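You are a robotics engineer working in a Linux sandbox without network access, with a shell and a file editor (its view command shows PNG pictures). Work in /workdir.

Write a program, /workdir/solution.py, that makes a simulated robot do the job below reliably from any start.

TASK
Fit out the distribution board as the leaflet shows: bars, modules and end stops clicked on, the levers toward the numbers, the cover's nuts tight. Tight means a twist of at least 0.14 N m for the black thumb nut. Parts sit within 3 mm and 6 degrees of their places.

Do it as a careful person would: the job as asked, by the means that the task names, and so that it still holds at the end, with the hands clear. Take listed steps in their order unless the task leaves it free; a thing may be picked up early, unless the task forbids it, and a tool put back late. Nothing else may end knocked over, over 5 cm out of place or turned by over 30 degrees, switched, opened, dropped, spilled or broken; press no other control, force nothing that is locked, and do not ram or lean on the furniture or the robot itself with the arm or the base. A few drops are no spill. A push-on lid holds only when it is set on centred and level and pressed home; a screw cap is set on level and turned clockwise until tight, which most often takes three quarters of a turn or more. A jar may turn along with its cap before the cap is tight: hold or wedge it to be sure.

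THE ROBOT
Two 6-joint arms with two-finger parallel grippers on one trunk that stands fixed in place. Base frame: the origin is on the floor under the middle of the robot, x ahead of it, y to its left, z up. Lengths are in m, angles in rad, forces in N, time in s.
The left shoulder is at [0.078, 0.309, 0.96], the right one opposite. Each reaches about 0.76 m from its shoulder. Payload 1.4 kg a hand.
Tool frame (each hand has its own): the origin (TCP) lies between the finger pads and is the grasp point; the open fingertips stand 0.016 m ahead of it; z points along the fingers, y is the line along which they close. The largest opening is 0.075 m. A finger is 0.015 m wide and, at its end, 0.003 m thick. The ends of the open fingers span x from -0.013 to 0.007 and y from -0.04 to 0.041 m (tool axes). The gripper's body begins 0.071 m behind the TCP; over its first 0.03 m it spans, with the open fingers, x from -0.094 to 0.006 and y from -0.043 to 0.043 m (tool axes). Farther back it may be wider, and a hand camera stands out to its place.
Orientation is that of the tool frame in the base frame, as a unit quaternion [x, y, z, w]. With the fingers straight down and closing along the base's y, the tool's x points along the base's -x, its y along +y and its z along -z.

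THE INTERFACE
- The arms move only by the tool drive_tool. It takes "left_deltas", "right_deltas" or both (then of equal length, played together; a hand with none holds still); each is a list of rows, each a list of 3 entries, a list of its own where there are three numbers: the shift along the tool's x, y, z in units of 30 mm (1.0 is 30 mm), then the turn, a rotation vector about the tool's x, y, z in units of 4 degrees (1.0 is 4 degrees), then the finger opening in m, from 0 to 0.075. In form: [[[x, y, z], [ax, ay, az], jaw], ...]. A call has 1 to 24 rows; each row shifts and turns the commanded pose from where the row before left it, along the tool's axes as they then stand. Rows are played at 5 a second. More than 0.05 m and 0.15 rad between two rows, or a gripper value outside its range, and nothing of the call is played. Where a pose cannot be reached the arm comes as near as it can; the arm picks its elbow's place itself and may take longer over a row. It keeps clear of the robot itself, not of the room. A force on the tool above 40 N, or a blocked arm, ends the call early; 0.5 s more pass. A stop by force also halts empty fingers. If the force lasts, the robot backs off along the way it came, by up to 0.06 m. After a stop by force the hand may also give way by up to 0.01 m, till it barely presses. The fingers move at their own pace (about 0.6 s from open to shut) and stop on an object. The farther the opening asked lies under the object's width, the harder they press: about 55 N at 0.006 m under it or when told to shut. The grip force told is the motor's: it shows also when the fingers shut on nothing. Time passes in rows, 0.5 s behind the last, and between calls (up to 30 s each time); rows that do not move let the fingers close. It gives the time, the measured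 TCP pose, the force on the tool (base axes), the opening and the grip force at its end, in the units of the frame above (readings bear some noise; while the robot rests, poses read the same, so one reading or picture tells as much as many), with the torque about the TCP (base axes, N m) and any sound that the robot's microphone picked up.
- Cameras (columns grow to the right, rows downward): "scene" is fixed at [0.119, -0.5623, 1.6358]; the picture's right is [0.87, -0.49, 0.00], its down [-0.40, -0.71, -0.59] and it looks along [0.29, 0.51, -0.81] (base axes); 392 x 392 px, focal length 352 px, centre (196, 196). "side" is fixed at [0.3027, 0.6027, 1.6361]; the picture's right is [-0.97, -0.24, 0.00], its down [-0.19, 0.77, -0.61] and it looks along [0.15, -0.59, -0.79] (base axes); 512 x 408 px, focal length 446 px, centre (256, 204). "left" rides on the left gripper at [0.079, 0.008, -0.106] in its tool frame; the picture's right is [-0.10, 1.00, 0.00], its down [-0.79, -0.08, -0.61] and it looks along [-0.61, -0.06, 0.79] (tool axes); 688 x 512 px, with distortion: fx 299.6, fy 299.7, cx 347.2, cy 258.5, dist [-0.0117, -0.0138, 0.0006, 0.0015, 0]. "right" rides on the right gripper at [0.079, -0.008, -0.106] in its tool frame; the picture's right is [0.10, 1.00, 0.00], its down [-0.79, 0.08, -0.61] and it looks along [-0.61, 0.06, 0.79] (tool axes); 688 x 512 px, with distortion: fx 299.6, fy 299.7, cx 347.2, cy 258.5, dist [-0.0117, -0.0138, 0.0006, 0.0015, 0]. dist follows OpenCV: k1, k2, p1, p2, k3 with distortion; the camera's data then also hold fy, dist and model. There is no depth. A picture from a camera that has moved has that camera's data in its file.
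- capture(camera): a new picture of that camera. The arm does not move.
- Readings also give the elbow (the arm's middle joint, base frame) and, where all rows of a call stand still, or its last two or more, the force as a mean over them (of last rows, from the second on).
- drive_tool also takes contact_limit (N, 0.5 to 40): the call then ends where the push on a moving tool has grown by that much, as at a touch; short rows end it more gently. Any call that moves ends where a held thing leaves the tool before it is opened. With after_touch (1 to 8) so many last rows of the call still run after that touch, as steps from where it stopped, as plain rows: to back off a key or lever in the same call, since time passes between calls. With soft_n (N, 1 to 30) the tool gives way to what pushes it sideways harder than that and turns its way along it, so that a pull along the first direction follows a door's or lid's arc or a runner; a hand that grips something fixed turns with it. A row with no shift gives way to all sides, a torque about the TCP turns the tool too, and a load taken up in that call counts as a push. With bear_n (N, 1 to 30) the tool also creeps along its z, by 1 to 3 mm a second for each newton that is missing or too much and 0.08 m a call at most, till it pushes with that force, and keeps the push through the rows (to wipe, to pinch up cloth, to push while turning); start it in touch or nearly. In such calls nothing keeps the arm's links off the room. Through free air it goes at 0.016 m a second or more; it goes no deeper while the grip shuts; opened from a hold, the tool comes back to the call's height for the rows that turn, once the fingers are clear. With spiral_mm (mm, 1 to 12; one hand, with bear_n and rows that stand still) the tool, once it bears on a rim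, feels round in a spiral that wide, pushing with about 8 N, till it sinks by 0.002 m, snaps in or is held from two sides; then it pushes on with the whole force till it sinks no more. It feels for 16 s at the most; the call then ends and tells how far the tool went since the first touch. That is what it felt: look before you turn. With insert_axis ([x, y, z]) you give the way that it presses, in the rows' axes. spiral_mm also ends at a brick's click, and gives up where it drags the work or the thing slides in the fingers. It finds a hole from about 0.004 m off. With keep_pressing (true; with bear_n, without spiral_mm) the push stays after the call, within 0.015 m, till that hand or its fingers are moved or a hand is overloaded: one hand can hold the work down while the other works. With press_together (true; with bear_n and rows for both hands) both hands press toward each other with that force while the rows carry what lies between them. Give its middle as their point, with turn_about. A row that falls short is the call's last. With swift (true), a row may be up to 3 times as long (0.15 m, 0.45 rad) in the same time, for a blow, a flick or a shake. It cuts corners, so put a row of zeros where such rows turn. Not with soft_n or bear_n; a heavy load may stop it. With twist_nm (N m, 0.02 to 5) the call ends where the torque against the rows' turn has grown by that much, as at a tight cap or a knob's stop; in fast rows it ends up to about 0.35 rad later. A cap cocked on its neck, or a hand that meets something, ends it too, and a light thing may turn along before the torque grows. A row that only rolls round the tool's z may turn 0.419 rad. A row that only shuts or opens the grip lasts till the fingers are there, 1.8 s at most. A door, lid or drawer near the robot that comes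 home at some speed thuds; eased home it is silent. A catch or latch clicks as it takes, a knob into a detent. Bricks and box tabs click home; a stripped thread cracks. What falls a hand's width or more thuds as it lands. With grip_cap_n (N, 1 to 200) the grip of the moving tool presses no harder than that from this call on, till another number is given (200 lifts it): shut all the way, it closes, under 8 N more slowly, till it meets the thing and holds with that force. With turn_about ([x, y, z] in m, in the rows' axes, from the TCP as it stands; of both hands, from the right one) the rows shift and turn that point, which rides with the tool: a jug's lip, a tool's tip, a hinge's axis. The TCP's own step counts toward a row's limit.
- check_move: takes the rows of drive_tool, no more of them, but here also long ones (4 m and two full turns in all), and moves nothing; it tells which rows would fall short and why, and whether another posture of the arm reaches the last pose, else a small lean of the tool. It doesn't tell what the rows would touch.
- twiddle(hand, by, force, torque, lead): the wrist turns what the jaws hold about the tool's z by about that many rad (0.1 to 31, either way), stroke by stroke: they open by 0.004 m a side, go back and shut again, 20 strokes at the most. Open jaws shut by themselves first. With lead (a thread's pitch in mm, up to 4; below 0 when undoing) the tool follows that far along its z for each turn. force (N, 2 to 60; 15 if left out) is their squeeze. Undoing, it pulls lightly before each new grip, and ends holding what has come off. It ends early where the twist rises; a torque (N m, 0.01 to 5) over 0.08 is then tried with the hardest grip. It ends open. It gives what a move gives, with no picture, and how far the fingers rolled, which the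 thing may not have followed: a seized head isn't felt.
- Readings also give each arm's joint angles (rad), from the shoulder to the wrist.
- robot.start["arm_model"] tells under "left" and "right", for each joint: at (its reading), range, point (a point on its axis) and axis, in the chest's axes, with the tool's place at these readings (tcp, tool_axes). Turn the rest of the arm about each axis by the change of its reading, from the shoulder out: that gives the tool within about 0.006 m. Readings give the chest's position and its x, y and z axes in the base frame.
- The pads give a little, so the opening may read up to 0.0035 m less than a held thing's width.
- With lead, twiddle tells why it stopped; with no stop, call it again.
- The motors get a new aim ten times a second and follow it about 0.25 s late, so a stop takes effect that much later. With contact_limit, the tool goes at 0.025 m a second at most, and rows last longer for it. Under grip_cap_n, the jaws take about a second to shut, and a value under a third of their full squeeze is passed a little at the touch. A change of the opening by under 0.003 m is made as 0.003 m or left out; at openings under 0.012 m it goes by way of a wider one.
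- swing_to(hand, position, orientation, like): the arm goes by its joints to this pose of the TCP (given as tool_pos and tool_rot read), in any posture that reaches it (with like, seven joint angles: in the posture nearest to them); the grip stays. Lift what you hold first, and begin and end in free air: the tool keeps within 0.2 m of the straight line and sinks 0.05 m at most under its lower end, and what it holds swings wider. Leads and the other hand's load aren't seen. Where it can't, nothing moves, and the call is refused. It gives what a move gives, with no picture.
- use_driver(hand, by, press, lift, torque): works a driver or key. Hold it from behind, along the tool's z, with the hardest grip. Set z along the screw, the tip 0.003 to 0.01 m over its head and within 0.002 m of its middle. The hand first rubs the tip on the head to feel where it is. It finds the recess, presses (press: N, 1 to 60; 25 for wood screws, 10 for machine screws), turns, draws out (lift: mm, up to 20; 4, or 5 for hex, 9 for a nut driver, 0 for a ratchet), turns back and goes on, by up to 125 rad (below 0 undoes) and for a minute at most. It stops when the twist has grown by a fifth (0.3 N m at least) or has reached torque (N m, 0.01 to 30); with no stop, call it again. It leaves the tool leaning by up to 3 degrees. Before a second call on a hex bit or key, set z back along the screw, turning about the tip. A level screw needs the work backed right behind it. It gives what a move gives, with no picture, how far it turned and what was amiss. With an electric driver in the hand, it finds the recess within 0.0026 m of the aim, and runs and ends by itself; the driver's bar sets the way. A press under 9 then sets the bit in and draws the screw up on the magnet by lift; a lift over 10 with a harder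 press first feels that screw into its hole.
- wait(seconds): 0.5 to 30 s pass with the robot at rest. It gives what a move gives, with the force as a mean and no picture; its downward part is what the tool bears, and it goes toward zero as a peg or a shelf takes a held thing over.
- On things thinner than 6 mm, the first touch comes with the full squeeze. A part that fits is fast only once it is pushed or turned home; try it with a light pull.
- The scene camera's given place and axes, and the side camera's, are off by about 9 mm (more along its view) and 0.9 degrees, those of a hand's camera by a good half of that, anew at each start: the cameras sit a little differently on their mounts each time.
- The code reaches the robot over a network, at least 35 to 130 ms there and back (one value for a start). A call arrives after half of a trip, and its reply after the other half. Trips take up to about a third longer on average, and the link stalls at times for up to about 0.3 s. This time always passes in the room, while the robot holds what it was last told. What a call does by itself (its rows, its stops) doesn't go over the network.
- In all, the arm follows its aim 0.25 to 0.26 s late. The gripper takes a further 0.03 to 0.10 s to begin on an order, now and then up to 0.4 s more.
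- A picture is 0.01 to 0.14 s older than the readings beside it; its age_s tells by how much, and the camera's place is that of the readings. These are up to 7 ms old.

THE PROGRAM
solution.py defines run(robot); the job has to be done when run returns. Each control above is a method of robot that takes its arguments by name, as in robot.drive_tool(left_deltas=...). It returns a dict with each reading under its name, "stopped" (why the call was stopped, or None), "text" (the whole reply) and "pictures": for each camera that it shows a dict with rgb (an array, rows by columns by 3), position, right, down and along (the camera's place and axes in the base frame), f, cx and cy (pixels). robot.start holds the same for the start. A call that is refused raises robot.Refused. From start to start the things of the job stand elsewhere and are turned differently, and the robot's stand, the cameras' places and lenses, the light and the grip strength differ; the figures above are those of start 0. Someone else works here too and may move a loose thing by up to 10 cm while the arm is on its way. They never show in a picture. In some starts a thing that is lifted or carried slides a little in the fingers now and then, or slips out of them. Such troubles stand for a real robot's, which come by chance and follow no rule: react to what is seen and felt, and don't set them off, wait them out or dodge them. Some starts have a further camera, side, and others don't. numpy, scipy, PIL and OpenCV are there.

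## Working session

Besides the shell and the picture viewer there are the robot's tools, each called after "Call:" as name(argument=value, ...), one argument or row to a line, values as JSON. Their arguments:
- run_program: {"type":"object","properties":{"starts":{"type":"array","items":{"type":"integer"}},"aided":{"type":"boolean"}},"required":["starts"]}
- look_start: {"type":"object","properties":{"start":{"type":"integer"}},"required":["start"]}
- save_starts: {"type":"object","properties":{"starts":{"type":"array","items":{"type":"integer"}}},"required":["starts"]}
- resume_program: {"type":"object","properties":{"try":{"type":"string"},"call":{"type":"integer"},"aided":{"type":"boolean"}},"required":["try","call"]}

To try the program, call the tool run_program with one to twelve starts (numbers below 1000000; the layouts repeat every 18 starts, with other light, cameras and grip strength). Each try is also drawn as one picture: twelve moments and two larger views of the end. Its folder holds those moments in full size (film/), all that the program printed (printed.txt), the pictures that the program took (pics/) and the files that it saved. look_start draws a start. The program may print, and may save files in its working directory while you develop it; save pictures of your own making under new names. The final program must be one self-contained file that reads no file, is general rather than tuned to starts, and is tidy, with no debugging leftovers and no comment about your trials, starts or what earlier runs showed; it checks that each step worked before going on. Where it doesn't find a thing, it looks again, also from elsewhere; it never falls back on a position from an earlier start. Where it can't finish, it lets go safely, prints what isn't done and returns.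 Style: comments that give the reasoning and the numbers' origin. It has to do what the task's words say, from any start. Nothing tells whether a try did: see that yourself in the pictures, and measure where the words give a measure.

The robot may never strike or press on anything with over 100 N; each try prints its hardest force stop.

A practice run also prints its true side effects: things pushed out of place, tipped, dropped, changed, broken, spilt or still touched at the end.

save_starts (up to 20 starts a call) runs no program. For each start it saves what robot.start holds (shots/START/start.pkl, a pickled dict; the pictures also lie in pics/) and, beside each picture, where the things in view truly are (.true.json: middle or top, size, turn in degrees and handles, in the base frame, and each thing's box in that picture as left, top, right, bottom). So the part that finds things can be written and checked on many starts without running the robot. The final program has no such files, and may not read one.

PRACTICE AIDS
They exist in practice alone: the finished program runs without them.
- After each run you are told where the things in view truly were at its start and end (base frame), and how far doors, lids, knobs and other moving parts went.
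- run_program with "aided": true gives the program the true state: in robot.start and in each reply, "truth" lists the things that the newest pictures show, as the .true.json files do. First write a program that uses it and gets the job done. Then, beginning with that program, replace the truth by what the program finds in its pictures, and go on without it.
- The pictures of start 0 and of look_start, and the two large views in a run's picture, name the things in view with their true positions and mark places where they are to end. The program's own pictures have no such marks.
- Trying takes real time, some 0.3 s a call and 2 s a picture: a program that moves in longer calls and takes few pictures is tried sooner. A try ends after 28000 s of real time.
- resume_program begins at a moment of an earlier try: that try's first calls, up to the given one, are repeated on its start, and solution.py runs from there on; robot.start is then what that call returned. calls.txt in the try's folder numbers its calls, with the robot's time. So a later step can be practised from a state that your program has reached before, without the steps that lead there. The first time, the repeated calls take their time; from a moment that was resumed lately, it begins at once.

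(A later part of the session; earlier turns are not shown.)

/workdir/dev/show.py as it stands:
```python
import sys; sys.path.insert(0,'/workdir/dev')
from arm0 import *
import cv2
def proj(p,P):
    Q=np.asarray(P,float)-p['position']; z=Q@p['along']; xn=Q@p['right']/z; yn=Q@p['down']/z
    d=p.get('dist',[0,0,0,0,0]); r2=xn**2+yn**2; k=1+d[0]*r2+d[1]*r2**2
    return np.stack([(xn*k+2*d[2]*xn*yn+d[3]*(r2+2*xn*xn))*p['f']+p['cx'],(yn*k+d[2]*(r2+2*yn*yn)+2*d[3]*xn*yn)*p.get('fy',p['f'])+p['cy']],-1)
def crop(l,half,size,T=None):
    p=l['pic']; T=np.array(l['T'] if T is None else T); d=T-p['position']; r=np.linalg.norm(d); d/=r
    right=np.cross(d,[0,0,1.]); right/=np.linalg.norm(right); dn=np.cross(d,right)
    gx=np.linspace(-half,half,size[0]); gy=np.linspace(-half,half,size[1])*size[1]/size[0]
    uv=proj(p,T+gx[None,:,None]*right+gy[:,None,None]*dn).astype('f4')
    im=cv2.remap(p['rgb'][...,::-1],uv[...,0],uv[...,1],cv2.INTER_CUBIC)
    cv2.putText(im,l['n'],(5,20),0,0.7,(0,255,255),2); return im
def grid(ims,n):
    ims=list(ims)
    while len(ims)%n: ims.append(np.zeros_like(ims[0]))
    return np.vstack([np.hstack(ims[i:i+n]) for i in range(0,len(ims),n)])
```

View /workdir/tmp/a.png

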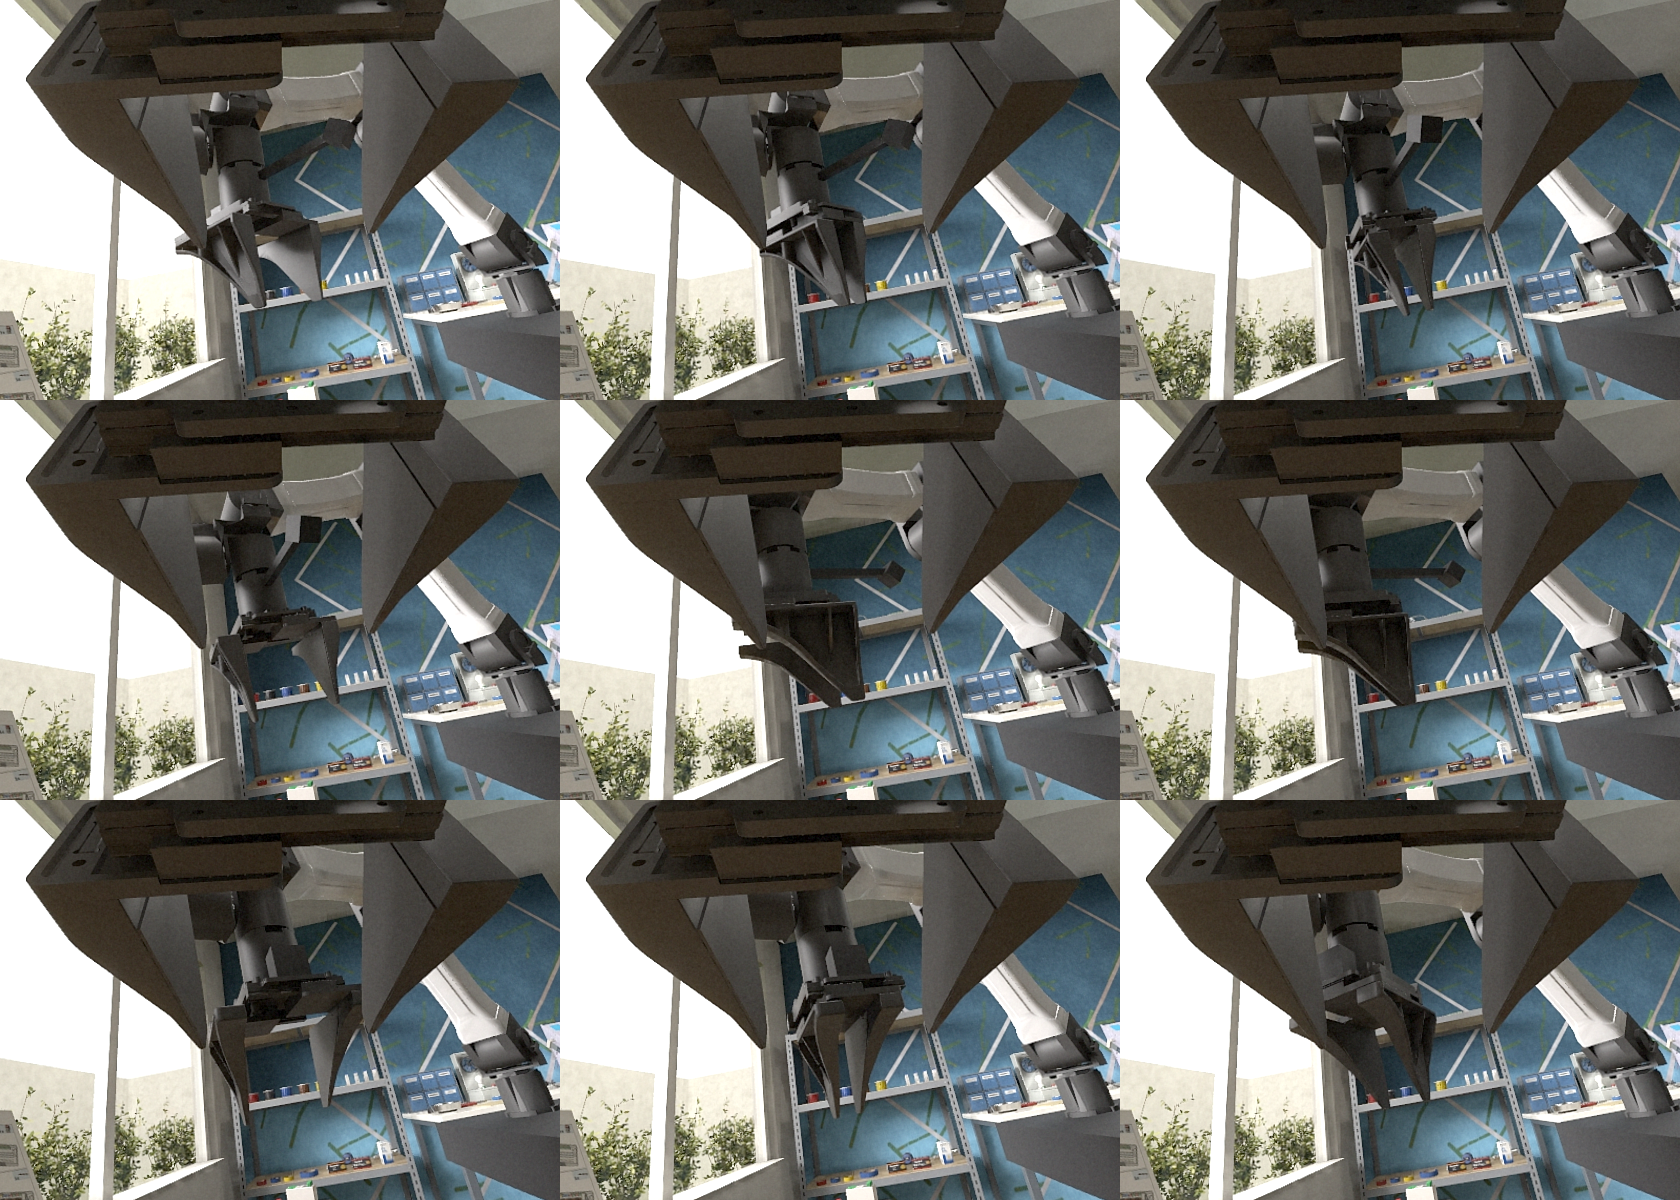

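```bash
cd /workdir
cat > tmp/t.py <<'E'
import sys; sys.path.insert(0,'dev')
from show import *
L=pickle.load(open('runs/006_start0/log.pkl','rb'))
def gam(im): return np.clip(im[...,::-1]**0.7*6,0,255).astype('u1')
def gridded(im,x0,y0,x1,y1,s,st=20):
    o=cv2.resize(im[y0:y1,x0:x1],None,fx=s,fy=s,interpolation=cv2.INTER_CUBIC)
    for x in range((x0+st-1)//st*st,x1,st):
        for y in range((y0+st-1)//st*st,y1,st): cv2.circle(o,(int((x-x0+.5)*s),int((y-y0+.5)*s)),1,(0,255,255),-1)
        cv2.putText(o,str(x),(int((x-x0)*s)-10,12),0,0.4,(0,255,255))
    for y in range((y0+st-1)//st*st,y1,st): cv2.putText(o,str(y),(0,int((y-y0)*s)+5),0,0.4,(0,255,255))
    return o
cv2.imwrite('tmp/a.png',np.vstack([gridded(gam(L[i]['own']['rgb']),80,190,600,512,2.5) for i in (0,1)]))
# side views rectified onto the tool planes
ims=[]
for i,ax,off in ((4,'xz',1),(5,'xz',1),(6,'yz',0),(7,'yz',0)):
    l=L[i]; g=(np.arange(600))*0.0005
    if ax=='xz':
        sg=np.sign((l['pic']['position']-l['p'])@l['R'][:,1])
        P=np.stack(np.broadcast_arrays(g[None,:]-0.15,sg*l['w']/2,g[:,None]-0.26),-1)
    else: P=np.stack(np.broadcast_arrays(0.006,g[None,:]-0.15,g[:,None]-0.26),-1)
    uv=proj(l['pic'],P@l['R'].T+l['p']).astype('f4')
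    im=cv2.remap(gam(l['pic']['rgb']),uv[...,0],uv[...,1],cv2.INTER_CUBIC)
    for a in range(0,600,40):
        for b in range(20,600,40): cv2.circle(im,(b,a),1,(0,255,255),-1)
    cv2.circle(im,(300,520),3,(0,0,255),-1); ims.append(im)
cv2.imwrite('tmp/b.png',grid(ims,2))
E
python3 tmp/t.py
```

```text
(no output)
```

View /workdir/tmp/a.png

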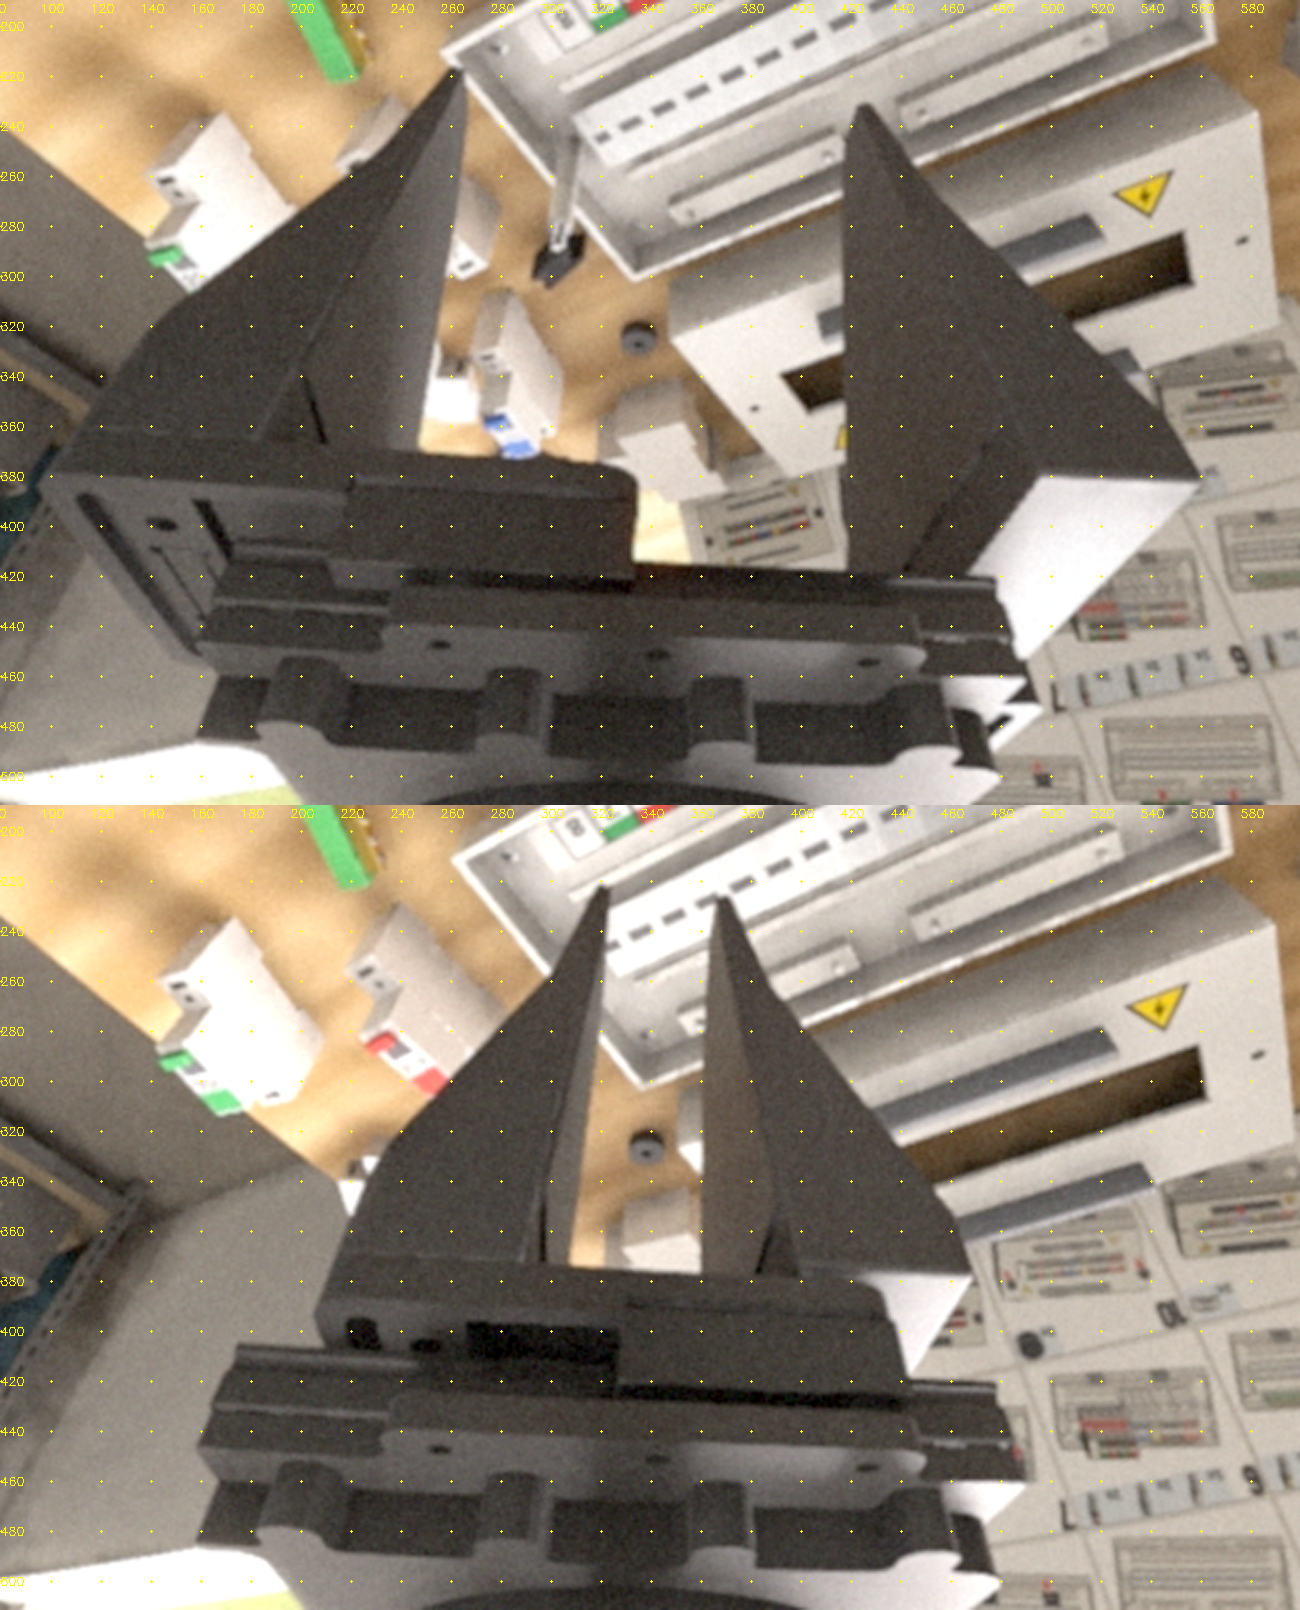

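View /workdir/tmp/b.png

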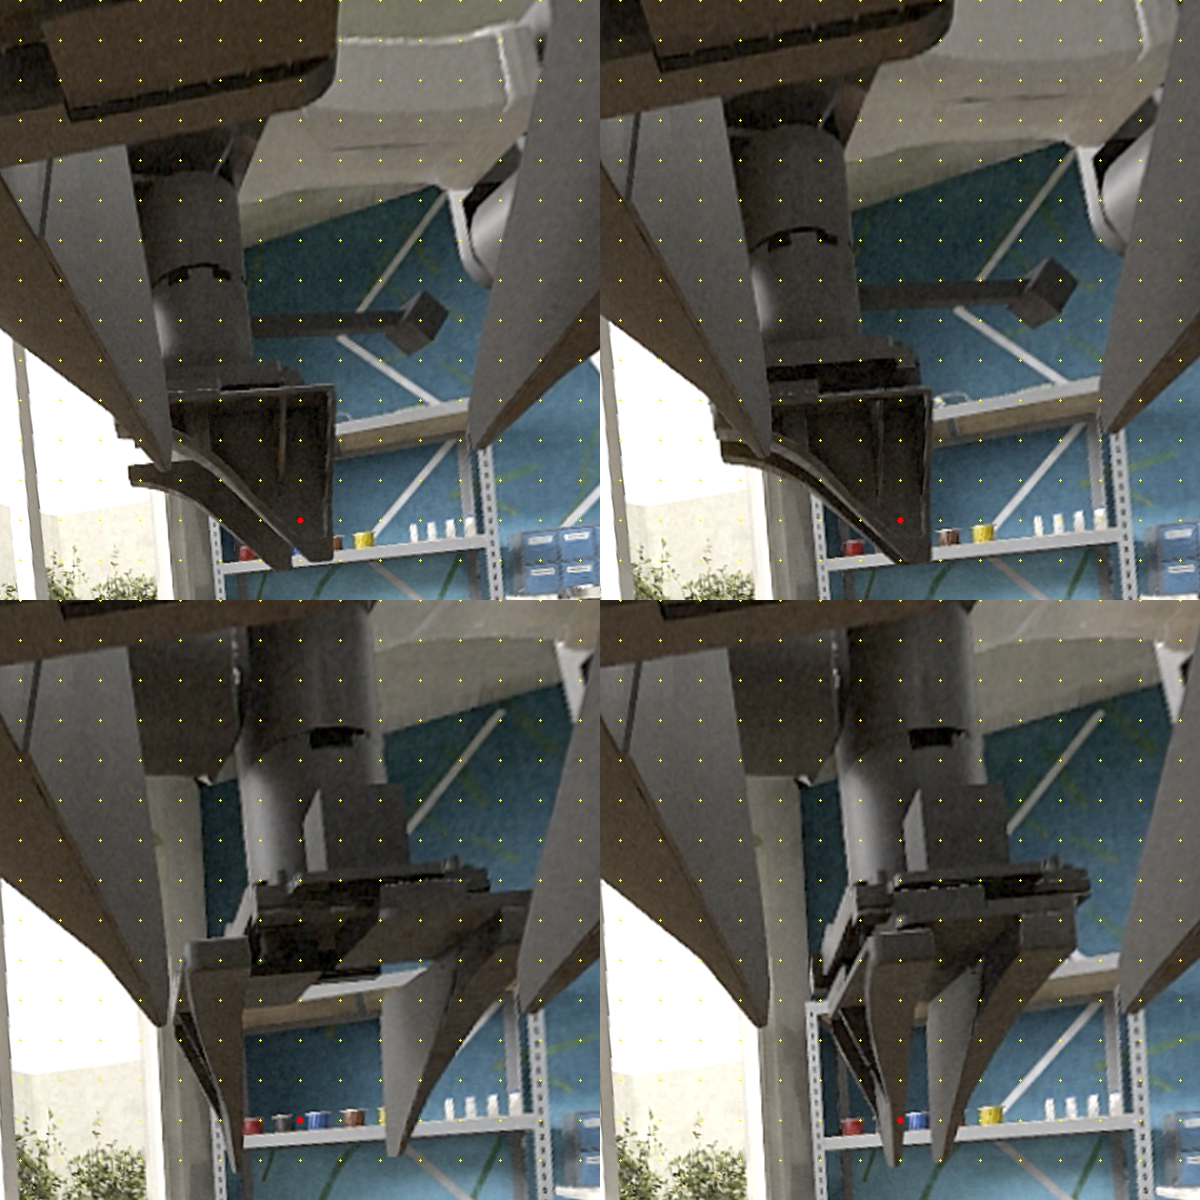

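```bash
cd /workdir; cat > tmp/t.py <<'E'
import sys; sys.path.insert(0,'dev')
from show import *
L=pickle.load(open('runs/006_start0/log.pkl','rb'))
l=L[0]; p=l['own']; Rc=l['R'].T@np.column_stack([p['right'],p['down'],p['along']]); c=l['R'].T@(p['position']-l['p'])
print(Rc,c,[x['w'] for x in L])
K=np.array([[p['f'],0,p['cx']],[0,p['fy'],p['cy']],[0,0,1]])
def ray(u): 
    x=cv2.undistortPoints(np.array([[u]],float),K,p['dist'])[0,0]; return Rc@[*x,1]
def tri(u1,u2,s):
    a,b=ray(u1),ray(u2); d=np.array([0,s*(L[0]['w']-L[1]['w'])/2,0])
    t=np.linalg.lstsq(np.column_stack([a,-b]),d,rcond=None)[0]; P=c+a*t[0]; P[1]=s*P[1]-L[0]['w']/2
    print(u1,np.round(P*1e3,1),np.round(np.linalg.norm(a*t[0]-b*t[1]-d)*1e3,1))
tri((426.5,231),(370.5,227),1); tri((559,383),(467.5,378),1); tri((452,266),(389,264),1)
tri((261,218),(319,222),-1); tri((141,320),(237,323),-1); tri((222,259),(300,258),-1); tri((333,380),(433,386),-1); tri((201,337),(296,337),-1);  tri((333,414),(441,420),-1)
# mean mounts over starts
for h in ('left','right'):
    M=[]
    for l in pickle.load(open('runs/005_start0/log.pkl','rb')):
        if l['h']!=h: continue
        p=l['pic']; pp,R=fk(h,l['q']); R=l['R']; M.append(np.r_[R.T@(p['position']-l['p']),Rot.from_matrix(R.T@np.column_stack([p['right'],p['down'],p['along']])).as_rotvec()])
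    print(h,np.mean(M,0),np.std(M,0)); print(Rot.from_rotvec(np.mean(M,0)[3:]).as_matrix())
d=pickle.load(open('shots/3/start.pkl','rb'))['pictures']['left']; print({k:v for k,v in d.items() if k!='rgb'})
E
python3 tmp/t.py
```

```text
[[ 0.0971 -0.7878 -0.6082]
 [ 0.9953  0.0782  0.0574]
 [ 0.0022 -0.611   0.7917]] [ 0.0798 -0.0079 -0.1053] [0.0749, 0.0199, 0.0199, 0.0749, 0.0749, 0.0204, 0.0746, 0.0197, 0.0396]
(426.5, 231) [ 5.4  0.5 18.5] 0.4
(559, 383) [  5.3  23.4 -59.3] 0.2
(452, 266) [ 3.1  7.4 -4.8] 1.3
(261, 218) [ 4.8  4.5 18.6] 0.4
(141, 320) [  8.   23.5 -48.5] 1.1
(222, 259) [ 11.4   8.3 -22.1] 2.5
(333, 380) [  4.8 -32.9 -61.5] 0.1
(201, 337) [  5.1   6.  -50.8] 1.8
(333, 414) [  3.9 -33.3 -70.1] 0.2
left [ 0.0797  0.0079 -0.1063 -0.4962 -0.5464  1.6009] [0.0003 0.0003 0.0002 0.001  0.0016 0.0011]
[[-0.0965 -0.7875 -0.6087]
 [ 0.9953 -0.0765 -0.0589]
 [-0.0002 -0.6115  0.7912]]
right [ 0.0802 -0.0077 -0.1055 -0.5334 -0.4815  1.4151] [0.0002 0.0003 0.0003 0.0013 0.0008 0.0005]
[[ 0.0985 -0.7879 -0.6079]
 [ 0.9951  0.0773  0.0611]
 [-0.0012 -0.6109  0.7917]]
{'position': array([0.2241, 0.4015, 1.0957]), 'right': array([0.0917, 0.9957, 0.016 ]), 'down': array([ 0.7959, -0.083 ,  0.5998]), 'along': array([ 0.5984, -0.0422, -0.8001]), 'f': 299.6, 'cx': 347.2, 'cy': 258.5, 'fy': 299.7, 'dist': array([-0.0117, -0.0138,  0.0006,  0.0015,  0.    ]), 'model': 'radial', 'age_s': 0.048}
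```

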